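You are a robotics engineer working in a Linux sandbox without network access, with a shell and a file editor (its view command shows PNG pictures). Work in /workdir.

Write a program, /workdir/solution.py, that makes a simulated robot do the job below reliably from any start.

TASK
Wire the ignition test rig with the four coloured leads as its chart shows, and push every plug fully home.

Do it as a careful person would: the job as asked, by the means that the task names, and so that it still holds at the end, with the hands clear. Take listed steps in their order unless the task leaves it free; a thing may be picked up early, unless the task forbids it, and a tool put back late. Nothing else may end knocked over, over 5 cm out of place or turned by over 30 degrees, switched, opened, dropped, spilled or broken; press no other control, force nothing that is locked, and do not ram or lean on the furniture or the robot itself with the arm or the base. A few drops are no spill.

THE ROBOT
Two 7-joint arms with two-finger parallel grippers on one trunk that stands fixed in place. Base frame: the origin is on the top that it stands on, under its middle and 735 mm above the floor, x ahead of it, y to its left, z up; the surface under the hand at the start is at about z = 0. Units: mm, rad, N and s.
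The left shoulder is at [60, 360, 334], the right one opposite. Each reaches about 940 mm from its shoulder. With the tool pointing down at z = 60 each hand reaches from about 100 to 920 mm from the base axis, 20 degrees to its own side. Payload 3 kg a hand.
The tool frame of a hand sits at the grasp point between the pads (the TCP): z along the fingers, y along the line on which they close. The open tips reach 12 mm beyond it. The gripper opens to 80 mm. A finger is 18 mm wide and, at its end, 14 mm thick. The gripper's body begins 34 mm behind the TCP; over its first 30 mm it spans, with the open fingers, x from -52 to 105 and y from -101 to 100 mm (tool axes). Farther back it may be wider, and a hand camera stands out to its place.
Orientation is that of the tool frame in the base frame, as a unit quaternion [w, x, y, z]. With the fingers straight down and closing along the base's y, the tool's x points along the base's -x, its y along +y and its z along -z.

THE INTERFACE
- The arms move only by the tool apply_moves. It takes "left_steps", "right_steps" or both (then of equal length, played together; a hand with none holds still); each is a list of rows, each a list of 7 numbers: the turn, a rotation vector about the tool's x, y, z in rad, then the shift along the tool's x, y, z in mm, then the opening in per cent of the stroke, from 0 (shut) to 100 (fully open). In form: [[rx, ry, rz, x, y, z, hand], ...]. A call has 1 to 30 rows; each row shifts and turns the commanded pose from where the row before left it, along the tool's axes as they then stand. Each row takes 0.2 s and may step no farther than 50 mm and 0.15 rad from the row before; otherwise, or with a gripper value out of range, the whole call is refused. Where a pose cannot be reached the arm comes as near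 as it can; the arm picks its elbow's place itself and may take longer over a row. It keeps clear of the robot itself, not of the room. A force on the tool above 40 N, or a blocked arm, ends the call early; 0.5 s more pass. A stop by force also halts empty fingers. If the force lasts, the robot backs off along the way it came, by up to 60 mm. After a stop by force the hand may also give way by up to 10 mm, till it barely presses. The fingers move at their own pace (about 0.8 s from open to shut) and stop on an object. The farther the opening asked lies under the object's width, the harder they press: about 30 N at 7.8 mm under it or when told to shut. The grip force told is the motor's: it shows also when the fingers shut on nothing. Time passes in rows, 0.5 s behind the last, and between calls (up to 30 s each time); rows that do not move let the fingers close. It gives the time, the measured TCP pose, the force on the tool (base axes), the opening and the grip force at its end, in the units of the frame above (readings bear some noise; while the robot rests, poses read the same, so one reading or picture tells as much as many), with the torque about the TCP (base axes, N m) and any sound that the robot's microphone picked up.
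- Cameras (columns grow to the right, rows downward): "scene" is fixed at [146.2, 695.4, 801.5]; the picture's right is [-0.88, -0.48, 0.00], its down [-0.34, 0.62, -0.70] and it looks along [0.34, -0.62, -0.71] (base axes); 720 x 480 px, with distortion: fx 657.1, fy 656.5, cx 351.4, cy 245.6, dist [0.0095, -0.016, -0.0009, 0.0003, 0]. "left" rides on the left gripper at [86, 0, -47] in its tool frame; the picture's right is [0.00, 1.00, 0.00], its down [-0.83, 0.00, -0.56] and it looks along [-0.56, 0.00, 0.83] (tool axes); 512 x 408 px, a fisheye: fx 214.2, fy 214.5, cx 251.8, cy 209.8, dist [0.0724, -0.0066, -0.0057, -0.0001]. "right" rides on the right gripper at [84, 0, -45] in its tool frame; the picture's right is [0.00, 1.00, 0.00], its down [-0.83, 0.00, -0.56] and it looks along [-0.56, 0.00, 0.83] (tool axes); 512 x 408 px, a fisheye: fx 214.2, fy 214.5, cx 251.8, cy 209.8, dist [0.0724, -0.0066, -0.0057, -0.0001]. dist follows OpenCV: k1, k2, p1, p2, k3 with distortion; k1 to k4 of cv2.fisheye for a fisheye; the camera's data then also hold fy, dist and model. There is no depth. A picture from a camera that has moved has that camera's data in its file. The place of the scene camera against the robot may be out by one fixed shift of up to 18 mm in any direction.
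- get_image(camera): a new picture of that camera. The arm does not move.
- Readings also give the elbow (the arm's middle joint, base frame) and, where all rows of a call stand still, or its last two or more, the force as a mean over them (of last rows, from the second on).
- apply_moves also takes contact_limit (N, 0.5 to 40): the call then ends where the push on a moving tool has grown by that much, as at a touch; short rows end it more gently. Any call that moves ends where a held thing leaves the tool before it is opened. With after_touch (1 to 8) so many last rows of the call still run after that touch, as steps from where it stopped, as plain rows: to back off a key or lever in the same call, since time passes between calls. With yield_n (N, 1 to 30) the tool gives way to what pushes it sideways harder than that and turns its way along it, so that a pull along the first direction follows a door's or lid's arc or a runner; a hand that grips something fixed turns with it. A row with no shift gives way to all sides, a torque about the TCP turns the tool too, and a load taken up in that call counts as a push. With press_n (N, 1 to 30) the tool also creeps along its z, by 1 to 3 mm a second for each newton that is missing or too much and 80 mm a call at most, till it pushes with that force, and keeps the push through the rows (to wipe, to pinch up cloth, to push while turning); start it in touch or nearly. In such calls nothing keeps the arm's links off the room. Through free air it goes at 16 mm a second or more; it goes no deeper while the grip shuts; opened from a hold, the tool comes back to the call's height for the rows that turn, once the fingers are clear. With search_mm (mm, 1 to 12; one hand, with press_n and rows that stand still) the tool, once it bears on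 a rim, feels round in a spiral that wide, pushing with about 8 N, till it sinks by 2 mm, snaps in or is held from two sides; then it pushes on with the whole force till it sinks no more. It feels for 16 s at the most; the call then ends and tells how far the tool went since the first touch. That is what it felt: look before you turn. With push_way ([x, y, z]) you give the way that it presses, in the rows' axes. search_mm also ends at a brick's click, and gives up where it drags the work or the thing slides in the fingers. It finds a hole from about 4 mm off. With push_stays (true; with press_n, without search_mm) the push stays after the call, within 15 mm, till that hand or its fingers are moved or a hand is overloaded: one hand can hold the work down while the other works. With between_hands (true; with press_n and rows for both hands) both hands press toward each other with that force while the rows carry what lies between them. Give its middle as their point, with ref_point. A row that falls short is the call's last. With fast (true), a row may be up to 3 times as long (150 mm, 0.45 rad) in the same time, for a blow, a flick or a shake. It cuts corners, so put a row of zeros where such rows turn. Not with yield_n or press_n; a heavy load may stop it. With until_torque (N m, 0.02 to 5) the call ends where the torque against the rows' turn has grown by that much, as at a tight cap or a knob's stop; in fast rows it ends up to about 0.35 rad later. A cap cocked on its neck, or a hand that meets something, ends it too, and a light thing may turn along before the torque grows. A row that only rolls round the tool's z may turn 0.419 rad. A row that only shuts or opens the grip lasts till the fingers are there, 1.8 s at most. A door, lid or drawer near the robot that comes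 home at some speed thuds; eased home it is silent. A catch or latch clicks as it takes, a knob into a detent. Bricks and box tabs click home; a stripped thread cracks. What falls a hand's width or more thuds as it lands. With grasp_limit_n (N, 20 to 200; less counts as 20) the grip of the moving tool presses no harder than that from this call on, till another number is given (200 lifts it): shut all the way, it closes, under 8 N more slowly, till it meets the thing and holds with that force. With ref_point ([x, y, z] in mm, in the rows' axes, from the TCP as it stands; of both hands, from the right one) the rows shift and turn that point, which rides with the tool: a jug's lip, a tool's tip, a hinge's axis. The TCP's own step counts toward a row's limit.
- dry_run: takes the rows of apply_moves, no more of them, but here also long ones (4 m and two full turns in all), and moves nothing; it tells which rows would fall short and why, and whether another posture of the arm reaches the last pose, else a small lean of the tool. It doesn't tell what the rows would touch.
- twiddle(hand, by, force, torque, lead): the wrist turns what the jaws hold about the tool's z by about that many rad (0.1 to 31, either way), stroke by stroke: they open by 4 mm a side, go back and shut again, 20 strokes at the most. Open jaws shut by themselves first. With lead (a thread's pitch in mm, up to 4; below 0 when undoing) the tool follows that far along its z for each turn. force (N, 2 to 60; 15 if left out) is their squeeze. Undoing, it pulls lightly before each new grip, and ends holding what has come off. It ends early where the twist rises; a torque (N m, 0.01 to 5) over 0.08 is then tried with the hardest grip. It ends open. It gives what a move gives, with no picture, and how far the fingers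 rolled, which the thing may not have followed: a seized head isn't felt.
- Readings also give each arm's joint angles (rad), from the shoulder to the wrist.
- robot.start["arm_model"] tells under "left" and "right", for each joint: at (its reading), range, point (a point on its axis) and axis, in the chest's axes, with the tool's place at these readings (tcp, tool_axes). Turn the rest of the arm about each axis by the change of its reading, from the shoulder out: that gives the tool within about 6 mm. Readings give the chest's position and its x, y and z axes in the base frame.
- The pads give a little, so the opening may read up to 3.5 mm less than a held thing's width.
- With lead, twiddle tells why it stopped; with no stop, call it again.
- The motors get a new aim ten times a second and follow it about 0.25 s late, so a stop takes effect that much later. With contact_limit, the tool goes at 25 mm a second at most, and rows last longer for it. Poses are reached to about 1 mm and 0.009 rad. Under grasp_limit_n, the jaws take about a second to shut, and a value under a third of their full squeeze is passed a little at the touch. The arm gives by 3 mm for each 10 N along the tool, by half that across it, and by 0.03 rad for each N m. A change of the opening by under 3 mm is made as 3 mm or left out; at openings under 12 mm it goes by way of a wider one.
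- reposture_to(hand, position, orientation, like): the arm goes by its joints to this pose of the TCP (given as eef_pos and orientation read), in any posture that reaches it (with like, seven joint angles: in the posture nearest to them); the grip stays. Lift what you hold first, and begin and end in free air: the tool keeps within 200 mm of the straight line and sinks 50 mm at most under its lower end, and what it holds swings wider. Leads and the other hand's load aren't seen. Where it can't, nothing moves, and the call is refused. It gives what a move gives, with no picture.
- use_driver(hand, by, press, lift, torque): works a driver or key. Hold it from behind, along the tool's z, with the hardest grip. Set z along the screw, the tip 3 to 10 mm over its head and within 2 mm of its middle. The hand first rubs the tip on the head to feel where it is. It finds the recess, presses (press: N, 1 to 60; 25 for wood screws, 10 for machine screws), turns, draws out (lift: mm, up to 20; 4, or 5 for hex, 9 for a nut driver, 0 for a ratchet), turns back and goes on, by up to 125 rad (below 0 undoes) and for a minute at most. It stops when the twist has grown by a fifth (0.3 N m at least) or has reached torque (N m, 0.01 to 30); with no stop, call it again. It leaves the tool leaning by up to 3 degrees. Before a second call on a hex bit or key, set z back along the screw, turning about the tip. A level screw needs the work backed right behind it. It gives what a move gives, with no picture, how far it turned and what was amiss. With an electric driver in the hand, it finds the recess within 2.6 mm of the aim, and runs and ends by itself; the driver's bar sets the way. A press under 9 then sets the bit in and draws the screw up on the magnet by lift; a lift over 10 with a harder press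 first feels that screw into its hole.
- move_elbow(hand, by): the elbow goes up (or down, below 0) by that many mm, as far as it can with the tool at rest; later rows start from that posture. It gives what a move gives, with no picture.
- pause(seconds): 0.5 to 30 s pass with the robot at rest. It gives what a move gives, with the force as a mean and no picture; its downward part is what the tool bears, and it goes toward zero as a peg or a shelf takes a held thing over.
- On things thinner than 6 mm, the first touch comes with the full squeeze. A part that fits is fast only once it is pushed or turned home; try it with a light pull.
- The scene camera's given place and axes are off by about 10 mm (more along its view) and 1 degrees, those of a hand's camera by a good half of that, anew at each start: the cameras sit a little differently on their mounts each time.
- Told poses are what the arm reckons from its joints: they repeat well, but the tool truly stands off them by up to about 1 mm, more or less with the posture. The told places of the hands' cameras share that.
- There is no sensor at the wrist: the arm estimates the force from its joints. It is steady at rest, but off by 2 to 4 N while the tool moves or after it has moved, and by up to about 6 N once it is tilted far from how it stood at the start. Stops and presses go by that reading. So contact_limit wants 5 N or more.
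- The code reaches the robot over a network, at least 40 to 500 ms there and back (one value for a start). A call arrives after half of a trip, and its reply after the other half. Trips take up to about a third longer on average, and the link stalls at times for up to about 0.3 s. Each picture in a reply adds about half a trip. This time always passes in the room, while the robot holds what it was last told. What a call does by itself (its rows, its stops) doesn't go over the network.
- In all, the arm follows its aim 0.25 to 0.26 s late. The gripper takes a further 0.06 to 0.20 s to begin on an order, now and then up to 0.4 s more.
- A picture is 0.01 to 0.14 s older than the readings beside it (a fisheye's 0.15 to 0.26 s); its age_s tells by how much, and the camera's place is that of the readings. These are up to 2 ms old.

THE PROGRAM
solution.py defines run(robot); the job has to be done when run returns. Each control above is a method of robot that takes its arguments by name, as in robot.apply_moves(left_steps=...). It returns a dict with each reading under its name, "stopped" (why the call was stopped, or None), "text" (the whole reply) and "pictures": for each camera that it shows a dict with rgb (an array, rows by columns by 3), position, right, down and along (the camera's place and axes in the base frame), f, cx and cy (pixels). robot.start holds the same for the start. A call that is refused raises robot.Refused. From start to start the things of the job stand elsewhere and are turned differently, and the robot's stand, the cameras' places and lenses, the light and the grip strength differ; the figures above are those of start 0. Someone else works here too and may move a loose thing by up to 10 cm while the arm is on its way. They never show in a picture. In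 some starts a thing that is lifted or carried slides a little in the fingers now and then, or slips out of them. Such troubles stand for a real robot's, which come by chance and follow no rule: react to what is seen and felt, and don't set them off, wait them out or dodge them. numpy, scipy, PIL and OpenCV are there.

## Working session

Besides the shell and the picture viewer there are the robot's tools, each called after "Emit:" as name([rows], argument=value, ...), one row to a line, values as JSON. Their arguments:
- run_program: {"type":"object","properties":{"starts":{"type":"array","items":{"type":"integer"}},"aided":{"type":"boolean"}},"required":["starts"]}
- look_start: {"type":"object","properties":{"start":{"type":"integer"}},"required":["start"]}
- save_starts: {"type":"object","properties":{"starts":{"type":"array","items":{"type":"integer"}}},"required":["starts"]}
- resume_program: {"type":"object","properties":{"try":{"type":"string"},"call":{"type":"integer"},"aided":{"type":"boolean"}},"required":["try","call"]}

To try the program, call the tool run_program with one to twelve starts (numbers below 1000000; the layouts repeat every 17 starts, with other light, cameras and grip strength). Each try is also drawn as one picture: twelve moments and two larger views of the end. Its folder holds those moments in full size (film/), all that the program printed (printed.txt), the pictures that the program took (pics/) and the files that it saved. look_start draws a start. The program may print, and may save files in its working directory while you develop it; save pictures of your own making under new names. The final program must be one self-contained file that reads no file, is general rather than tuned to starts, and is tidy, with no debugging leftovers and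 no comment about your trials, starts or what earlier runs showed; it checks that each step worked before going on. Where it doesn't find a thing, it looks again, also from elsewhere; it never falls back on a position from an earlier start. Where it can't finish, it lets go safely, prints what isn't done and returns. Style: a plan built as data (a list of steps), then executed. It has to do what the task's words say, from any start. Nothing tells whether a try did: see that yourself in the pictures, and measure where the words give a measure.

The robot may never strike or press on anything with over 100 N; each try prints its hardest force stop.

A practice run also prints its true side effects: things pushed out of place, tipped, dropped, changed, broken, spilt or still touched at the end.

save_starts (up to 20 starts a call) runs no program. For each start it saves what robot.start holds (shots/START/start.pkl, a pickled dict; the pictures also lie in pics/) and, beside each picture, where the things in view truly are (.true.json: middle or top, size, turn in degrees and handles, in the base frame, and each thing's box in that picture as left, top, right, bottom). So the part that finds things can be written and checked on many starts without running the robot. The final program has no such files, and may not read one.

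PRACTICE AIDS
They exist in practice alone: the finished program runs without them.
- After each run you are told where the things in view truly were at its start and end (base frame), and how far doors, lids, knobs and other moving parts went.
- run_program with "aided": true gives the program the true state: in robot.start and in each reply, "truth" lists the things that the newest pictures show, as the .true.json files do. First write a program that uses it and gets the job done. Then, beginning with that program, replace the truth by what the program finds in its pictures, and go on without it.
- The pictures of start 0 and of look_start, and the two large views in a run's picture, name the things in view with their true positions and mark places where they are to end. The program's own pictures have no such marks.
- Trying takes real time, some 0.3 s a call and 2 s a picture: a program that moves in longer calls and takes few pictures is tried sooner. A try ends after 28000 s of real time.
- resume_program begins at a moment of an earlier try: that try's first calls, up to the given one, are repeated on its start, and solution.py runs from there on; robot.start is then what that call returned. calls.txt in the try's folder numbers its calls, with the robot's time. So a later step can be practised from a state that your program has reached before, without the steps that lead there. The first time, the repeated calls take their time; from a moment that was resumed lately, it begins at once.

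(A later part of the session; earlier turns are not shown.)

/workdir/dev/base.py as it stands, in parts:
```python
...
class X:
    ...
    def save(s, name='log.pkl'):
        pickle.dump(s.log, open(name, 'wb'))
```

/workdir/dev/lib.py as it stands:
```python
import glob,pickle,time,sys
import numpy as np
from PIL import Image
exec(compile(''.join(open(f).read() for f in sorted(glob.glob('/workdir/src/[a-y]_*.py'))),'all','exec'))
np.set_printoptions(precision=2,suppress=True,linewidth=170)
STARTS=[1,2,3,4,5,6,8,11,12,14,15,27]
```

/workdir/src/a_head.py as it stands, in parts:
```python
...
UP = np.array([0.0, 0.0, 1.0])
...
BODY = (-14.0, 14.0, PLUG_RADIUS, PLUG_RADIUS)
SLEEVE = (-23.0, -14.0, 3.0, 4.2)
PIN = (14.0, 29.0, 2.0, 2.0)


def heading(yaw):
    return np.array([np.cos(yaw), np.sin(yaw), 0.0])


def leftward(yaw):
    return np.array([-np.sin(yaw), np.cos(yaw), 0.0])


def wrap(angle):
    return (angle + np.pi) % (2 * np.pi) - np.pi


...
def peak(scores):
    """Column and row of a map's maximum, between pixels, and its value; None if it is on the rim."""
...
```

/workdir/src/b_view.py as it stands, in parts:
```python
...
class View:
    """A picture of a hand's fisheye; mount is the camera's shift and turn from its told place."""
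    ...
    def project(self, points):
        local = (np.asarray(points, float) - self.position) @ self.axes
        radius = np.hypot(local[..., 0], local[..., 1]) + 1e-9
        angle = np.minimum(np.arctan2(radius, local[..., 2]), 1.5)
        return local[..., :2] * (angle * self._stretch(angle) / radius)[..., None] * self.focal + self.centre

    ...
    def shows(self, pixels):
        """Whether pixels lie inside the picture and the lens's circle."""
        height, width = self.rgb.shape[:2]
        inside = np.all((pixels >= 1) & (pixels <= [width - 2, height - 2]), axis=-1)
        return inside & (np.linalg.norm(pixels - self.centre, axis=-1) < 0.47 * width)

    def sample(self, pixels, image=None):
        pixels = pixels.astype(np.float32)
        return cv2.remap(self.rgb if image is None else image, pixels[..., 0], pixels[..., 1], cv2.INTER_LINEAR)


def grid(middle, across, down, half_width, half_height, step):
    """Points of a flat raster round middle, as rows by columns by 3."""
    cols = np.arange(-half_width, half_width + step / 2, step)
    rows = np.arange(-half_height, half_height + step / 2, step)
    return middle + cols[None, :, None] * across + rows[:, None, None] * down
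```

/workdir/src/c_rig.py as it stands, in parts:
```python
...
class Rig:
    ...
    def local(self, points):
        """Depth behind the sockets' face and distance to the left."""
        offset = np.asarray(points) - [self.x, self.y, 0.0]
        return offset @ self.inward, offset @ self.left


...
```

View /workdir/pics/m.png

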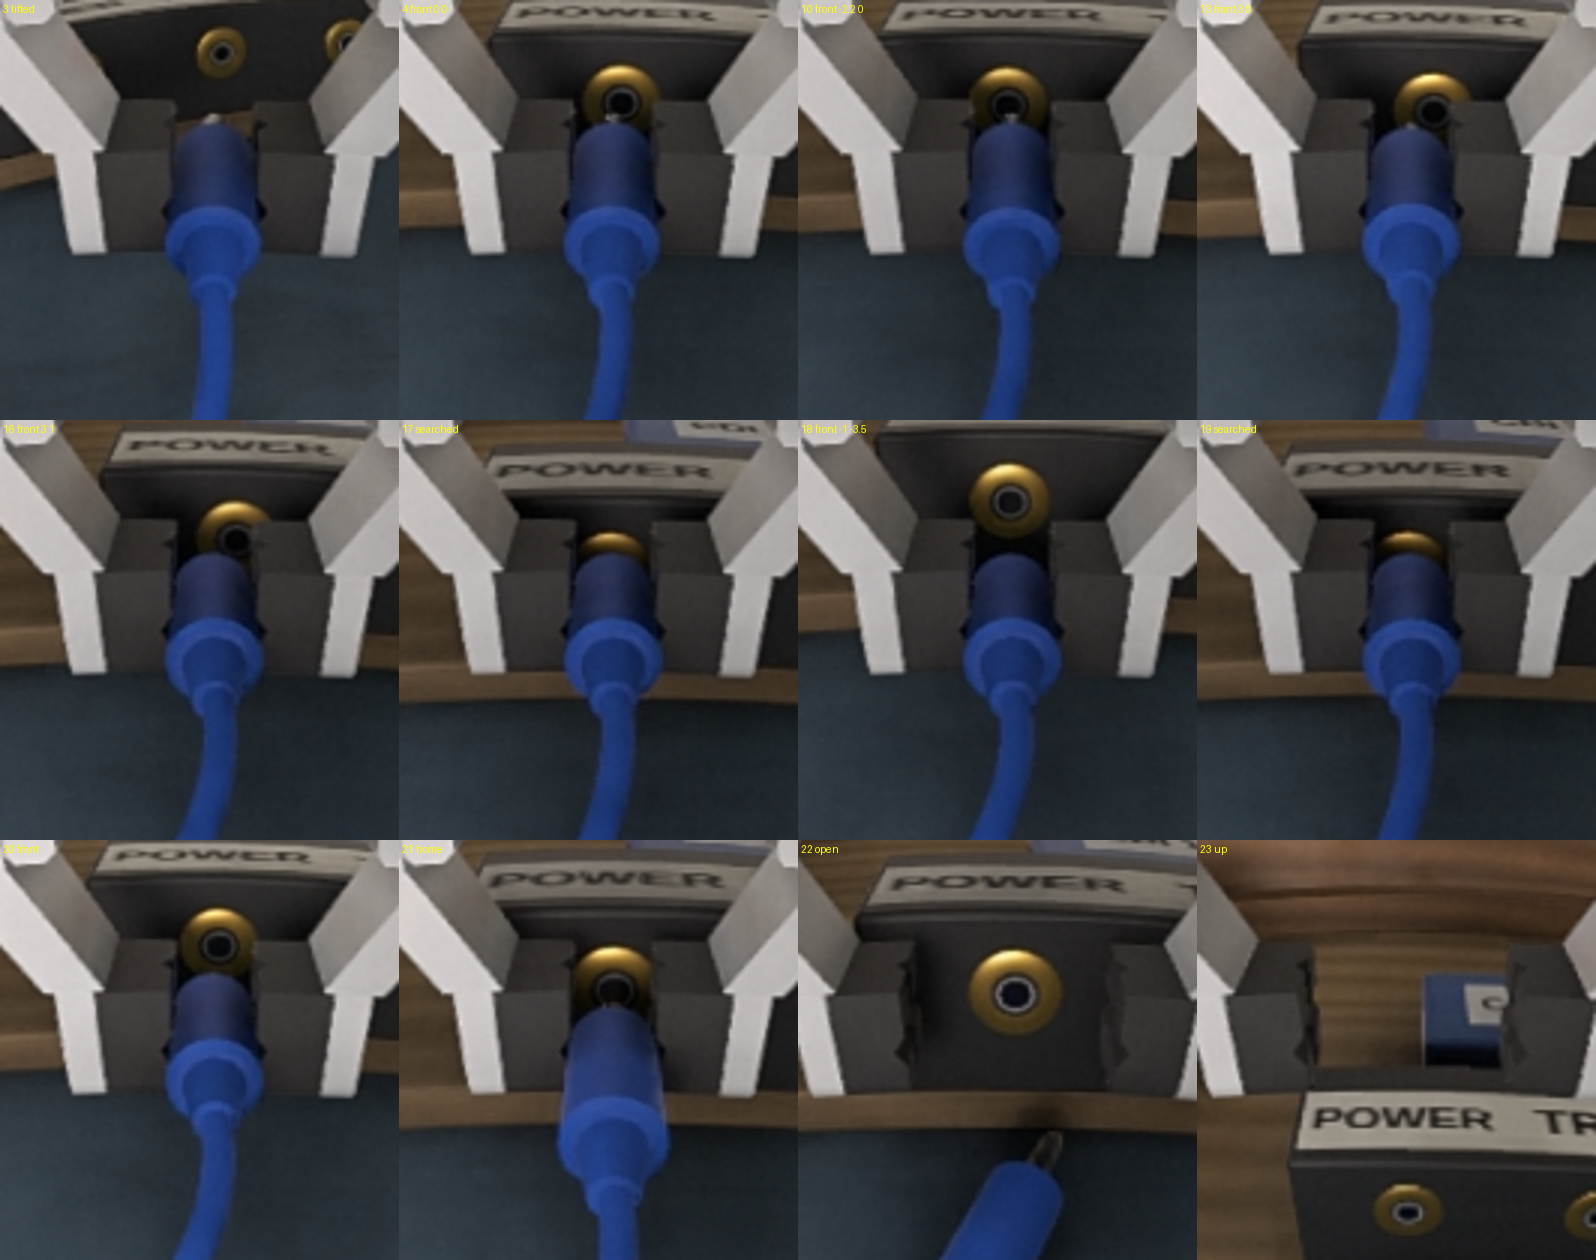

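```bash
cd /workdir; cat > src/d_plugs.py <<'EOF'
# ---------------------------------------------------------------- leads and plugs

# The leads' colours as multiples of the table top's red, green and blue.
TINTS = {"yellow": (3.0, 2.1, 0.42), "red": (2.55, 0.6, 0.48), "blue": (0.75, 1.03, 1.82), "green": (0.7, 1.6, 0.72)}
CHROMA = np.array([[2, -1, -1], [0, np.sqrt(3), -np.sqrt(3)]], np.float32).T / np.float32(np.sqrt(6))


@dataclass
class Plug:
    """The middle of a plug's body and the way that its pin points; pitch lifts the pin."""
    colour: str
    centre: np.ndarray
    yaw: float
    pitch: float = 0.0

    @property
    def axis(self):
        return heading(self.yaw) * np.cos(self.pitch) + UP * np.sin(self.pitch)

    def at(self, along):
        return self.centre + along * self.axis


def table_colour(view, rig):
    pixels = view.project(grid(rig.at(-140.0, 0.0, 0.0), rig.left, rig.inward, 300, 120, 6.0))
    return np.median(view.sample(pixels)[view.shows(pixels)], axis=0)


def colour_amount(rgb, table, colour):
    """How much of a lead's colour each pixel holds: about 1 on the lit lead, 0 on anything else."""
    chroma = (rgb / table).astype(np.float32) @ CHROMA
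    own = np.array(TINTS[colour], np.float32) @ CHROMA
    along = chroma @ own / (own @ own)
    aside = np.abs(chroma @ np.array([-own[1], own[0]])) / (own @ own)
    slack = 0.22 if colour in ("yellow", "red") else 0.45
    return np.maximum(along - 3 * np.maximum(aside - slack * np.maximum(along, 0) - 0.02, 0), 0)


def outline(view, plug, part, grow=0.0):
    """Corners of the convex outline of one part of a plug in a view."""
    start, end, start_radius, end_radius = part
    side = leftward(plug.yaw)
    turn = np.linspace(0, 2 * np.pi, 36, endpoint=False)[:, None]
    circle = np.cos(turn) * side + np.sin(turn) * np.cross(plug.axis, side)
    pixels = view.project(np.concatenate([plug.at(start - grow) + (start_radius + grow) * circle,
                                          plug.at(end + grow) + (end_radius + grow) * circle]))
    return pixels[cv2.convexHull(pixels.astype(np.float32), returnPoints=False).ravel()]


def outside(corners, pixels):
    """How far pixels lie outside a convex outline (below 0 inside), and the outward normals there."""
    edges = np.roll(corners, -1, axis=0) - corners
    normals = edges[:, ::-1] * [1, -1] / (np.linalg.norm(edges, axis=1, keepdims=True) + 1e-12)
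    distances = pixels @ normals.T - np.sum(corners * normals, axis=1)
    return distances.max(axis=1), normals[distances.argmax(axis=1)]


class TableMap:
    """The table top round a point as seen in one view: a map for each lead's colour, a millimetre to the cell."""

    def __init__(self, view, rig, table, middle, half_depth, half_width, wired):
        self.points = grid(np.array([*middle[:2], PLUG_RADIUS]), *np.eye(3)[:2], half_depth, half_width, 1.0)
        pixels = view.project(self.points)
        hidden = np.zeros(view.rgb.shape[:2], np.float32)
        for plug in wired:
            cv2.fillConvexPoly(hidden, outline(view, plug, BODY, 2.0).round().astype(np.int32), 1.0)
        depth, side = rig.local(self.points)
        self.seen = view.shows(pixels)
        on_table = self.seen & ((depth < -3) | (np.abs(side) > BOARD_HALF_WIDTH + 3)) & (view.sample(pixels, hidden) < 0.5)
        rgb = cv2.GaussianBlur(view.sample(pixels), (0, 0), 0.7)
        self.amount = {colour: np.clip((colour_amount(rgb, table, colour) - 0.2) / 0.4, 0, 1).astype(np.float32) * on_table
                       for colour in COLOURS}

    def read(self, image, points):
        cells = (points - self.points[0, 0]).astype(np.float32)
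        return cv2.remap(image.astype(np.float32), cells[..., 0], cells[..., 1], cv2.INTER_LINEAR)

    @staticmethod
    def _pattern(yaw):
        """Weights that add up to 1 on a plug that points toward yaw."""
        offsets = grid(np.zeros(3), *np.eye(3)[:2], 30, 30, 1.0)
        along, aside = offsets @ heading(yaw), np.abs(offsets @ leftward(yaw))

        def box(start, end, inner, outer):
            inside = np.clip(np.minimum(along - start, end - along) + 0.5, 0, 1) * np.clip(outer - aside + 0.5, 0, 1)
            inside = inside * np.clip(aside - inner + 0.5, 0, 1) if inner else inside
            return inside / inside.sum()

        return (0.35 * box(-14, 14, 0, 3) + 0.45 * box(-14, 14, 3, 6) + 0.2 * box(-24, -14, 0, 3)
                - 0.4 * box(-14, 14, 7, 12) - 0.2 * box(15, 23, 0, 6) - 0.1 * box(-23, -16, 5, 8)).astype(np.float32)

    def plugs(self, colour):
        """The plugs of one colour that lie here, the clearest first."""
        amount = self.amount[colour]
        thick = cv2.blur(amount, (9, 9))
        found = []
        for _ in range(8):
            row, col = np.unravel_index(np.argmax(thick), thick.shape)
            if thick[row, col] < 0.6:
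                break
            score, plug = self._match(colour, self.points[row, col])
            cv2.circle(thick, (int(col), int(row)), 9, 0.0, -1)
            if score > 0.58 and all(np.linalg.norm(plug.centre - other.centre) > 10 for _, other in found):
                found.append((score, plug))
                ends = [tuple(int(v) for v in (plug.at(along) - self.points[0, 0])[:2]) for along in (-16, 10)]
                cv2.line(thick, *ends, 0.0, 13)
        return [plug for _, plug in sorted(found, key=lambda item: -item[0])]

    def _match(self, colour, near):
        patch = self.read(self.amount[colour], grid(near, *np.eye(3)[:2], 48, 48, 1.0))

        def best(yaws):
            peaks = [(peak(cv2.matchTemplate(patch, self._pattern(yaw), cv2.TM_CCORR)), yaw) for yaw in yaws]
            return max(((found[2], found[0], found[1], yaw) for found, yaw in peaks if found), default=(0, 0, 0, 0))

        coarse = best(np.radians(np.arange(0, 360, 10)))[3]
        score, col, row, yaw = best(coarse + np.radians(np.arange(-8, 8.1, 1)))
        return score, Plug(colour, near + [col - 18, row - 18, 0], wrap(yaw))


EOF
cat > dev/t5.py <<'EOF'
exec(open('dev/lib.py').read())
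cal=pickle.load(open('dev/cal.pkl','rb'))
E=[]
for s in STARTS:
    L=pickle.load(open(f'runs/004_start{s}/log.pkl','rb'))
    for h in ('left','right'):
      m,g=cal[s,h]; g=Rig(*g)
      for k in (0,6):
        l=[l for l in L if l['cam']==h][k]; v=View(l['pictures'][h],m)
        t=time.time(); tm=TableMap(v,g,table_colour(v,g),v.position+[60,0,0],170,360 if k==0 else 120,[])
        tr=[th for th in l['truth'] if 'plug' in th['name']]
        msg=[]; n=0
        for c in COLOURS:
            P=tm.plugs(c); n+=len(P)
            for p in P:
                th=min([x for x in tr if x['name'].startswith(c)],key=lambda x:np.linalg.norm(np.array(x['centre'])-p.at(3)),default=None)
                if th is None: msg.append(('false',c,p.centre)); continue
                e=np.r_[(p.at(3)-th['centre'])[:2],np.degrees(wrap(p.yaw-np.radians(th['yaw']+90)))]; E.append(np.r_[k,e])
                if np.abs(e[:2]).max()>3 or abs(e[2])>5: msg.append((c,p.centre,e))
        if msg or (k==0 and n!=8): print(s,h,k,n,f'{time.time()-t:.1f}',msg)
E=np.array(E)
for k in (0,6): print(k,(E[:,0]==k).sum(),E[E[:,0]==k,1:].mean(0),E[E[:,0]==k,1:].std(0))
print(time.time()-t)
EOF
python3 dev/t5.py
```

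```text
1 left 0 9 1.1 [('green', array([ 337.16, -204.6 ,    6.  ]), array([ -15.78,   -1.22, -167.  ]))]
1 right 0 9 1.2 [('yellow', array([335.91, 268.09,   6.  ]), array([1.76, 4.02, 5.  ])), ('green', array([ 337.41, -204.11,    6.  ]), array([ -15.56,   -0.52, -171.  ]))]
1 right 6 4 0.5 [('red', array([344.09,  47.72,   6.  ]), array([ 2.08, -3.55, -4.  ]))]
2 left 0 10 1.4 [('blue', array([ 343.45, -153.84,    6.  ]), array([ -15.55,    1.06, -170.  ])), ('green', array([ 308.43, -189.61,    6.  ]), array([ -16.56,    1.18, -169.  ]))]
2 right 0 10 1.2 [('yellow', array([290.16, 223.51,   6.  ]), array([-16.  ,   9.59, 167.  ])), ('red', array([340.3 , 157.52,   6.  ]), array([-14.96,   8.49, 169.  ]))]
2 right 6 5 0.6 [('green', array([ 318.32, -185.93,    6.  ]), array([-0.7 ,  5.39, 13.  ])), ('green', array([ 304.7 , -189.26,    6.  ]), array([ -20.28,    1.38, -166.  ]))]
3 left 0 11 1.4 [('green', array([ 345.22, -288.45,    6.  ]), array([-1.89,  3.38,  4.  ])), ('green', array([ 318.18, -223.75,    6.  ]), array([ -19.46,   -4.16, -164.  ])), ('green', array([ 332.19, -293.49,    6.  ]), array([ -20.44,   -3.95, -163.  ])), ('green', array([ 291.11, -301.87,    6.  ]), array([ -61.77,  -11.7 , -176.  ]))]
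3 left 6 5 0.5 [('yellow', array([329.13, 230.54,   6.  ]), array([-0.35,  3.18,  2.  ])), ('red', array([309.84,  27.42,   6.  ]), array([ -15.05,    6.2 , -165.  ]))]
3 right 0 9 1.0 [('green', array([ 336.09, -294.47,    6.  ]), array([ -16.63,   -4.74, -167.  ]))]
4 left 0 10 1.0 [('yellow', array([356.1 , 270.84,   6.  ]), array([-15.06,   9.93, 168.  ])), ('green', array([ 291.38, -202.89,    6.  ]), array([ -18.62,    2.21, -169.  ]))]
4 right 0 11 1.4 [('yellow', array([318.74, 209.31,   6.  ]), array([-13.27,   9.54, 164.  ])), ('yellow', array([355.16, 271.37,   6.  ]), array([-15.85,  10.6 , 164.  ])), ('red', array([305.35, 141.68,   6.  ]), array([ -22.47,   -2.35, -158.  ]))]
5 left 0 10 1.4 [('green', array([ 343.78, -175.82,    6.  ]), array([-15.02,   3.25, 168.  ])), ('green', array([ 329.86, -246.11,    6.  ]), array([ -18.13,    2.68, -167.  ]))]
5 right 0 10 0.9 [('yellow', array([293.02, 207.1 ,   6.  ]), array([-16.82,   4.07, 169.  ])), ('green', array([ 332.84, -248.9 ,    6.  ]), array([ -15.16,   -0.01, -169.  ]))]
6 left 0 12 1.2 [('blue', array([ 191.4 , -130.72,    6.  ]), array([-117.59,  -55.51,  147.  ])), ('green', array([ 269.34, -148.49,    6.  ]), array([ -17.34,   -5.86, -167.  ])), ('green', array([ 285.31, -217.75,    6.  ]), array([ -18.34,   -5.16, -166.  ])), ('green', array([ 239.98, -231.48,    6.  ]), array([ -63.72,  -18.8 , -168.  ]))]
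6 right 0 10 1.2 [('red', array([267.59, 141.46,   6.  ]), array([-16.17,   4.63, 170.  ])), ('green', array([ 283.09, -217.13,    6.  ]), array([-20.9 ,  -2.87, 161.  ]))]
8 left 0 9 1.0 [('blue', array([328.8 , -72.34,   6.  ]), array([ -13.62,   -8.11, -168.  ]))]
8 right 6 5 0.4 [('green', array([ 329.76, -194.05,    6.  ]), array([-3.38,  3.07,  2.  ])), ('green', array([ 318.61, -191.99,    6.  ]), array([ -20.38,    6.22, -165.  ]))]
11 left 0 9 1.0 [('green', array([ 261.75, -199.44,    6.  ]), array([ -17.22,    4.98, -168.  ]))]
11 right 6 5 0.5 [('blue', array([ 330.97, -173.09,    6.  ]), array([-17.36,   8.8 , 161.  ]))]
12 left 0 10 1.0 [('blue', array([ 347.7 , -174.03,    6.  ]), array([ -14.97,   -5.39, -167.  ])), ('green', array([ 320.  , -295.05,    6.  ]), array([ 1.87, -3.92, -5.  ])), ('green', array([ 306.96, -288.55,    6.  ]), array([ -17.03,    3.25, -164.  ]))]
12 right 0 10 1.0 [('blue', array([ 348.16, -173.83,    6.  ]), array([ -14.55,   -5.1 , -169.  ])), ('green', array([ 306.84, -288.97,    6.  ]), array([ -17.16,    2.98, -167.  ]))]
12 right 6 5 0.5 [('blue', array([ 348.28, -173.56,    6.  ]), array([ -14.44,   -4.83, -169.  ]))]
14 left 0 9 1.2 [('green', array([ 295.01, -258.66,    6.  ]), array([ -17.91,   -1.39, -165.  ]))]
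14 right 0 11 1.2 [('yellow', array([298.16, 265.32,   6.  ]), array([ -17.71,   11.2 , -164.  ])), ('red', array([296.43, 141.22,   6.  ]), array([ -21.54,    3.8 , -156.  ])), ('green', array([ 294.41, -257.85,    6.  ]), array([ -18.54,   -0.43, -168.  ]))]
14 right 6 3 0.4 [('green', array([ 307.63, -181.41,    6.  ]), array([-0.38,  4.85,  6.  ]))]
15 left 0 9 1.1 [('green', array([ 325.87, -218.89,    6.  ]), array([-16.94, -13.91, 161.  ]))]
15 right 0 9 1.2 [('green', array([ 325.88, -216.85,    6.  ]), array([-17.  , -11.68, 157.  ]))]
27 left 0 8 0.9 [('green', array([ 315.69, -194.89,    6.  ]), array([-0.56, -3.11, -2.  ]))]
27 left 6 5 0.5 [('yellow', array([307.89, 235.38,   6.  ]), array([-16.65,   9.97, 169.  ])), ('blue', array([362.45,   6.47,   6.  ]), array([-1.55,  3.52,  5.  ]))]
27 right 0 8 0.8 [('yellow', array([343.9, 298. ,   6. ]), array([-1.25,  3.08,  3.  ]))]
0 229 [-3.47 -0.23 -9.4 ] [11.28  4.72 65.99]
6 86 [-0.75  0.69 -3.51] [ 4.7   2.16 43.71]
0.39447736740112305
```

```bash
cd /workdir; python3 - <<'EOF'
s=open('src/d_plugs.py').read()
s=s.replace('''            if score > 0.58 and all(np.linalg.norm(plug.centre - other.centre) > 10 for _, other in found):
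                found.append((score, plug))
                ends = [tuple(int(v) for v in (plug.at(along) - self.points[0, 0])[:2]) for along in (-16, 10)]
                cv2.line(thick, *ends, 0.0, 13)
        return [plug for _, plug in sorted(found, key=lambda item: -item[0])]
''','''            if score > 0.58:
                found.append((score, plug))
        distinct = []
        for _, plug in sorted(found, key=lambda item: -item[0]):
            if all(np.linalg.norm(plug.centre - other.at(along)) > 9 for other in distinct for along in range(-28, 15, 4)):
                distinct.append(plug)
        return distinct
''')
s=s.replace('''class TableMap:''','''def moved(plug, change):
    """A plug shifted ahead, to the left and up, then turned and pitched."""
    centre = plug.centre + change[0] * heading(plug.yaw) + change[1] * leftward(plug.yaw) + change[2] * UP
    return Plug(plug.colour, centre, plug.yaw + change[3], plug.pitch + change[4])


def rim(view, plug, held):
    """Pixels along the visible rim of a plug's body and sleeve: (part, pixels, outward normals) for each."""
    shapes = {part: outline(view, plug, part) for part in (BODY, SLEEVE, CORD_END)}
    flanks = [outline(view, moved(plug, [0, side, 0, 0, 0]), (-9.0, 14.0, 1.5, 1.5)) for side in (-6.0, 6.0)]
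    for part in (BODY, SLEEVE):
        corners = np.concatenate([shapes[part], shapes[part][:1]])
        path = np.concatenate([[0], np.cumsum(np.linalg.norm(np.diff(corners, axis=0), axis=1))])
        pixels = np.column_stack([np.interp(np.arange(0, path[-1], 1.0), path, values) for values in corners.T])
        covers = [shape for other, shape in shapes.items() if other != part] + (flanks if held else [])
        pixels = pixels[np.all([outside(shape, pixels)[0] > 1.0 for shape in covers], axis=0)]
        yield part, pixels, outside(shapes[part], pixels)[1]


def fit_plug(view, amount, start, spread, held=False):
    """Fit a plug to the edges of its colour. spread is how far each figure of moved() may be off.

    Returns the plug and the share of its rim that lies on an edge.
    """
    spread = np.asarray(spread, float)
    change, share = np.zeros(5), 0.0
    for reach in (5.0, 4.0, 3.0, 2.0, 2.0):
        offsets = np.arange(-reach - 1, reach + 1.01, 0.25)
        edges = []
        for part, pixels, normals in rim(view, moved(start, change), held):
            if len(pixels) == 0:
                continue
            profiles = view.sample(pixels[:, None] + offsets[:, None] * normals[:, None], amount)
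            fall = profiles[:, :-8] - profiles[:, 8:]
            height = fall.max(axis=1)
            crest = np.maximum(fall - 0.7 * height[:, None], 0) + 1e-9
            edges.append((part, pixels + (crest @ offsets[4:-4] / crest.sum(axis=1))[:, None] * normals,
                          np.sqrt(np.clip((height - 0.06) / 0.3, 0, 1))))
        if not edges:
            return start, 0.0

        def gaps(trial):
            return np.concatenate([outside(outline(view, moved(start, trial), part), pixels)[0] for part, pixels, _ in edges])

        weights = np.concatenate([weight for _, _, weight in edges])
        change = least_squares(lambda trial: np.concatenate([weights * gaps(trial), 1.5 * trial / spread]), change,
                               loss="soft_l1", f_scale=0.5, x_scale=spread, max_nfev=12, ftol=1e-4).x
        share = np.mean((weights > 0.3) & (np.abs(gaps(change)) < 1.0))
    return moved(start, change), share


class TableMap:''')
open('src/d_plugs.py','w').write(s)
s=open('src/a_head.py').read()
s=s.replace("PIN = (14.0, 29.0, 2.0, 2.0)\n","CORD_END = (-33.0, -23.0, 3.0, 2.2)\nPIN_TIP = 29.0\n")
open('src/a_head.py','w').write(s)
EOF
cat >> dev/lib.py <<'EOF'
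def draw(v,plugs,centre,half=45,z=4,img=None,held=False):
    c=np.round(centre).astype(int); a=np.clip(v.rgb*1.3 if img is None else np.repeat(img[...,None]*200,3,2),0,255).astype(np.uint8)
    a=cv2.copyMakeBorder(a,half,half,half,half,0)[c[1]:c[1]+2*half,c[0]:c[0]+2*half]; a=cv2.resize(a,None,fx=z,fy=z,interpolation=cv2.INTER_CUBIC)
    for p in plugs:
        for _,px,_ in rim(v,p,held):
            for q in px: cv2.circle(a,tuple(((q-c+half+.5)*z-.5).round().astype(int)),0,(255,255,255),-1)
    return a[::-1,::-1].copy()
def sheet(ims,n,path='pics/m.png'):
    ims=ims+[ims[0]*0]*(-len(ims)%n)
    Image.fromarray(np.vstack([np.hstack(ims[i:i+n]) for i in range(0,len(ims),n)])).save(path)
def tool(rd,h):
    q=rd[h+'_orientation']; return np.array(rd[h+'_eef_pos']),Rotation.from_quat([*q[1:],q[0]]).as_matrix()
EOF
cat > dev/t6.py <<'EOF'
exec(open('dev/lib.py').read())
m,_=pickle.load(open('dev/s0.pkl','rb')); g=Rig(415,45,0); ims=[]
for run,c,idx in (('003','yellow',[2,3,4,5,6,8,12,14]),('005','blue',[1,2,3,4,10,13,16,18,20])):
    L=pickle.load(open(f'runs/{run}_start0/log.pkl','rb'))
    tab=table_colour(View(L[1 if run=='003' else 0]['pictures']['left'],m),g)
    for i in idx:
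        l=L[i]; v=View(l['pictures']['left'],m); p,R=tool(l['read'],'left'); yaw=np.arctan2(-R[1,0],-R[0,0])
        st=Plug(c,p+R@[-1,0,8],yaw); am=colour_amount(v.rgb,tab,c).astype(np.float32)
        t=time.time(); f,sh=fit_plug(v,am,st,[5,2,4,.02,.15],True)
        print(run,i,l['tag'],R.T@(f.centre-p),np.degrees([f.yaw-yaw,f.pitch]),'tip',R.T@(f.at(29)-p),f'{sh:.2f} {time.time()-t:.2f}')
        if i in (3,5,13,18): ims+= [draw(v,[f],v.project(f.at(-5)),held=True),draw(v,[f],v.project(f.at(-5)),img=am,held=True)]
sheet(ims,4)
EOF
python3 dev/t6.py
```

```text
003 2 around [1.1  0.05 6.8 ] [-0.26 -2.87] tip [-27.87  -0.08   8.24] 1.00 0.04
003 3 shut [1.58 1.24 6.35] [-0.21 -3.2 ] tip [-27.38   1.13   7.96] 1.00 0.04
003 4 lifted [1.2  1.63 6.92] [-0.13 -2.85] tip [-27.76   1.56   8.36] 0.96 0.04
003 5 front [1.37 1.32 6.61] [-0.11 -3.27] tip [-27.59   1.26   8.21] 1.00 0.06
003 6 front [1.19 1.44 6.89] [-0.12 -3.28] tip [-27.76   1.38   8.5 ] 1.00 0.05
003 8 in [1.4  1.58 6.39] [-0.1  -3.33] tip [-27.55   1.53   8.02] 1.00 0.04
003 12 in [1.04 1.39 5.87] [0.1  0.92] tip [-27.95   1.44   5.24] 1.00 0.05
003 14 open [0.88 1.67 5.77] [-0.08  0.45] tip [-28.12   1.63   5.37] 0.96 0.05
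005 1 around [ 0.89 -0.57  6.92] [-0.39 -2.93] tip [-28.07  -0.76   8.36] 1.00 0.05
005 2 shut [1.13 1.14 6.96] [-0.01 -3.29] tip [-27.82   1.14   8.59] 1.00 0.05
005 3 lifted [0.96 1.04 7.4 ] [-0.15 -4.74] tip [-27.95   0.97   9.76] 1.00 0.05
005 4 front 0 0 [0.55 1.05 7.54] [-0.66 -3.11] tip [-28.4    0.72   9.11] 1.00 0.05
005 10 front -2.2 0 [0.67 1.55 7.12] [ 0.1  -2.73] tip [-28.3    1.59   8.5 ] 0.97 0.05
005 13 front 3 0 [1.55 1.28 7.04] [ 0.33 -5.9 ] tip [-27.29   1.44  10.02] 0.92 0.05
005 16 front 3 1 [1.81 1.81 7.25] [ 1.49 -8.61] tip [-26.86   2.55  11.59] 0.90 0.04
005 18 front -1 -3.5 [1.93 1.41 6.92] [ 0.1  -7.61] tip [-26.81   1.45  10.76] 1.00 0.04
005 20 front [1.68 1.4  7.36] [ 0.32 -8.74] tip [-26.99   1.56  11.71] 0.93 0.04
```

View /workdir/pics/m.png

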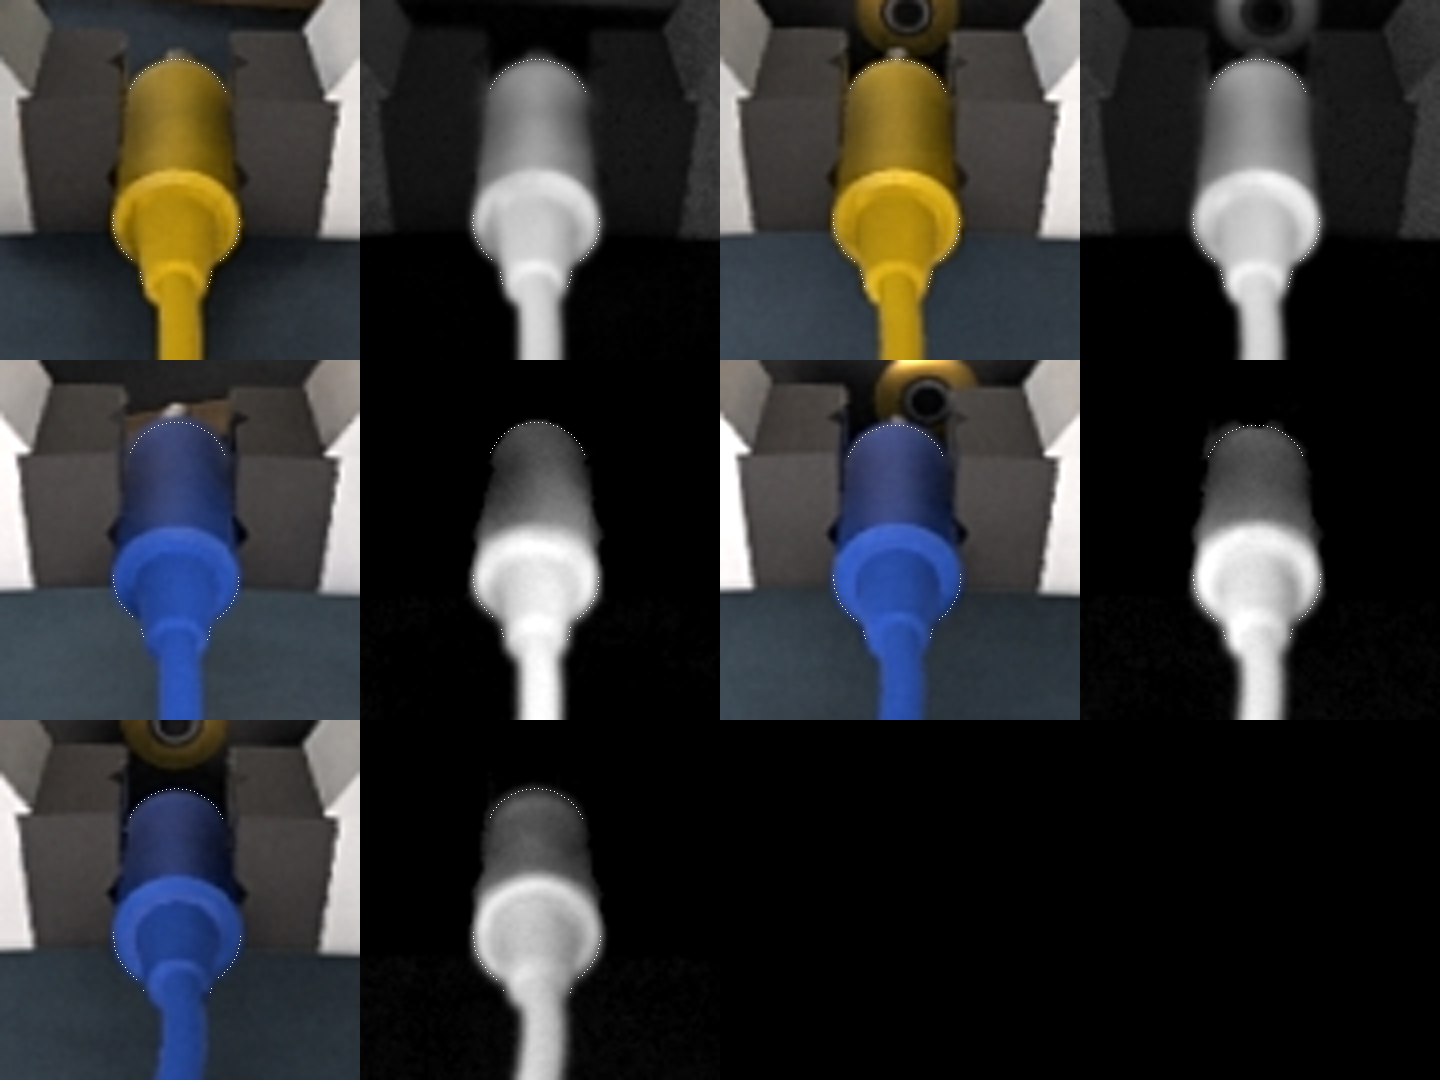

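```bash
cd /workdir && ls -la . src dev runs | head -120 && cat src/a_head.py src/b_view.py
```

```text
.:
total 40
drwxr-xr-x  8 agent agent 4096 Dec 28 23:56 .
drwxr-xr-x 22 root  root  4096 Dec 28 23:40 ..
drwxr-xr-x  2 agent agent 4096 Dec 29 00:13 dev
drwxr-xr-x  2 agent agent 4096 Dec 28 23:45 pics
drwxr-xr-x 17 agent agent 4096 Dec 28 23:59 runs
drwxr-xr-x 19 agent agent 4096 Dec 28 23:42 shots
-rw-r--r--  1 agent agent 4708 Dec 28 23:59 solution.py
drwxr-xr-x  2 agent agent 4096 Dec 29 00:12 src
drwxr-xr-x  3 agent agent 4096 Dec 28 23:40 start0

dev:
total 64
drwxr-xr-x 2 agent agent 4096 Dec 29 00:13 .
drwxr-xr-x 8 agent agent 4096 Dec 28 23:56 ..
-rw-r--r-- 1 agent agent  581 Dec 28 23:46 ba0.py
-rw-r--r-- 1 agent agent 2024 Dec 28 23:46 ba1.py
-rw-r--r-- 1 agent agent 2448 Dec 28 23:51 base.py
-rw-r--r-- 1 agent agent 3624 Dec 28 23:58 cal.pkl
-rw-r--r-- 1 agent agent 1518 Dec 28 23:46 geo.py
-rw-r--r-- 1 agent agent 1099 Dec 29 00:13 lib.py
-rw-r--r-- 1 agent agent  687 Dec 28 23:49 mont.py
-rw-r--r-- 1 agent agent  422 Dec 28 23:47 s0.pkl
-rw-r--r-- 1 agent agent  779 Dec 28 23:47 t1.py
-rw-r--r-- 1 agent agent 1077 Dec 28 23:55 t2.py
-rw-r--r-- 1 agent agent 1169 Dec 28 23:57 t3.py
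-rw-r--r-- 1 agent agent  491 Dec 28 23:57 t4.py
-rw-r--r-- 1 agent agent 1205 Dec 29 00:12 t5.py
-rw-r--r-- 1 agent agent  887 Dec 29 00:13 t6.py

runs:
total 68
drwxr-xr-x 17 agent agent 4096 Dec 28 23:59 .
drwxr-xr-x  8 agent agent 4096 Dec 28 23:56 ..
drwxr-xr-x  4 agent agent 4096 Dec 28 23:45 002_start0
drwxr-xr-x  4 agent agent 4096 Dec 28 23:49 003_start0
drwxr-xr-x  4 agent agent 4096 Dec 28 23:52 004_start1
drwxr-xr-x  4 agent agent 4096 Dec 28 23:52 004_start11
drwxr-xr-x  4 agent agent 4096 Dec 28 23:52 004_start12
drwxr-xr-x  4 agent agent 4096 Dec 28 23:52 004_start14
drwxr-xr-x  4 agent agent 4096 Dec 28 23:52 004_start15
drwxr-xr-x  4 agent agent 4096 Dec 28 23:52 004_start2
drwxr-xr-x  4 agent agent 4096 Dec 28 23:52 004_start27
drwxr-xr-x  4 agent agent 4096 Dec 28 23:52 004_start3
drwxr-xr-x  4 agent agent 4096 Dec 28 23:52 004_start4
drwxr-xr-x  4 agent agent 4096 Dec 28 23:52 004_start5
drwxr-xr-x  4 agent agent 4096 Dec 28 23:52 004_start6
drwxr-xr-x  4 agent agent 4096 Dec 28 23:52 004_start8
drwxr-xr-x  4 agent agent 4096 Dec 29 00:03 005_start0

src:
total 36
drwxr-xr-x 2 agent agent 4096 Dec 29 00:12 .
drwxr-xr-x 8 agent agent 4096 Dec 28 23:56 ..
-rw-r--r-- 1 agent agent 2127 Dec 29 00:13 a_head.py
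-rw-r--r-- 1 agent agent 2798 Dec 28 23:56 b_view.py
-rw-r--r-- 1 agent agent 5920 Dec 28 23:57 c_rig.py
-rw-r--r-- 1 agent agent 8716 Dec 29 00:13 d_plugs.py
"""Wire the ignition test rig as its chart shows and push every plug home.

Lengths are in mm, angles in rad, forces in N; places are in the robot's base frame.
"""
from dataclasses import dataclass

import cv2
import numpy as np
from scipy.optimize import least_squares
from scipy.spatial.transform import Rotation

UP = np.array([0.0, 0.0, 1.0])
COLOURS = ("yellow", "red", "blue", "green")

# The rig's own measures, taken from the middle of its row of sockets, left to right.
SOCKET_NAMES = ("AC", "LIGHT", "CHARGE", "PULSE", "POWER", "TRIG", "OUT", "IN")
SOCKET_SIDE = np.array([230.0, 137.0, 95.0, 53.0, -43.0, -85.0, -127.0, -230.0])
SOCKET_HEIGHT = 30.0
RING_RADII = (3.4, 7.2)
LABELS = ((230.0, 23.5), (95.0, 65.0), (-85.0, 65.0), (-230.0, 23.5))  # middle, half length
LABEL_DEPTH = (3.5, 24.5)
BLOCK_HEIGHT = 44.0
BOARD_HALF_WIDTH = 280.0
CHART_DEPTH, CHART_HEIGHT = 270.0, 203.0  # the row of terminals on the chart

# A plug along its axis, from the middle of its body toward the pin: (from, to, radius, radius).
PLUG_RADIUS = 6.0
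BODY = (-14.0, 14.0, PLUG_RADIUS, PLUG_RADIUS)
SLEEVE = (-23.0, -14.0, 3.0, 4.2)
CORD_END = (-33.0, -23.0, 3.0, 2.2)
PIN_TIP = 29.0


def heading(yaw):
    return np.array([np.cos(yaw), np.sin(yaw), 0.0])


def leftward(yaw):
    return np.array([-np.sin(yaw), np.cos(yaw), 0.0])


def wrap(angle):
    return (angle + np.pi) % (2 * np.pi) - np.pi


def facing(yaw, pitch=0.0):
    """Tool axes with the fingers down and the camera looking toward yaw; pitch tips them forward."""
    return Rotation.from_euler("ZY", [yaw, -pitch]).as_matrix() @ np.diag([-1.0, 1.0, -1.0])


def peak(scores):
    """Column and row of a map's maximum, between pixels, and its value; None if it is on the rim."""
    row, col = np.unravel_index(np.argmax(scores), scores.shape)
    if not (0 < row < scores.shape[0] - 1 and 0 < col < scores.shape[1] - 1):
        return None

    def vertex(a, b, c):
        return 0.5 * (a - c) / min(a - 2 * b + c, -1e-9)

    return (col + vertex(*scores[row, col - 1:col + 2]), row + vertex(*scores[row - 1:row + 2, col]),
            float(scores[row, col]))


# ---------------------------------------------------------------- cameras

class View:
    """A picture of a hand's fisheye; mount is the camera's shift and turn from its told place."""

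    def __init__(self, picture, mount=np.zeros(6)):
        self.rgb = np.asarray(picture["rgb"], np.float32)
        self.focal = np.array([picture["f"], picture["fy"]])
        self.centre = np.array([picture["cx"], picture["cy"]])
        self.dist = np.asarray(picture["dist"], float)
        u, _, vt = np.linalg.svd(np.column_stack([picture[k] for k in ("right", "down", "along")]))
        self.told = np.asarray(picture["position"], float), u @ vt
        self.remount(mount)

    def remount(self, mount):
        position, axes = self.told
        self.position = position + axes @ mount[:3]
        self.axes = axes @ Rotation.from_rotvec(mount[3:6]).as_matrix()
        return self

    def _stretch(self, angle):
        return 1 + np.polyval([*self.dist[::-1], 0.0], angle ** 2)

    def project(self, points):
        local = (np.asarray(points, float) - self.position) @ self.axes
        radius = np.hypot(local[..., 0], local[..., 1]) + 1e-9
        angle = np.minimum(np.arctan2(radius, local[..., 2]), 1.5)
        return local[..., :2] * (angle * self._stretch(angle) / radius)[..., None] * self.focal + self.centre

    def rays(self, pixels):
        flat = (np.asarray(pixels, float) - self.centre) / self.focal
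        radius = np.linalg.norm(flat, axis=-1) + 1e-9
        angle = radius
        for _ in range(8):
            angle = radius / self._stretch(angle)
        local = np.concatenate([flat * (np.sin(angle) / radius)[..., None], np.cos(angle)[..., None]], -1)
        return local @ self.axes.T

    def meet(self, pixel, point, normal):
        """Where a pixel's ray meets a plane."""
        ray = self.rays(pixel)
        return self.position + ray * ((point - self.position) @ normal) / (ray @ normal)

    def shows(self, pixels):
        """Whether pixels lie inside the picture and the lens's circle."""
        height, width = self.rgb.shape[:2]
        inside = np.all((pixels >= 1) & (pixels <= [width - 2, height - 2]), axis=-1)
        return inside & (np.linalg.norm(pixels - self.centre, axis=-1) < 0.47 * width)

    def sample(self, pixels, image=None):
        pixels = pixels.astype(np.float32)
        return cv2.remap(self.rgb if image is None else image, pixels[..., 0], pixels[..., 1], cv2.INTER_LINEAR)


def grid(middle, across, down, half_width, half_height, step):
    """Points of a flat raster round middle, as rows by columns by 3."""
    cols = np.arange(-half_width, half_width + step / 2, step)
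    rows = np.arange(-half_height, half_height + step / 2, step)
    return middle + cols[None, :, None] * across + rows[:, None, None] * down
```

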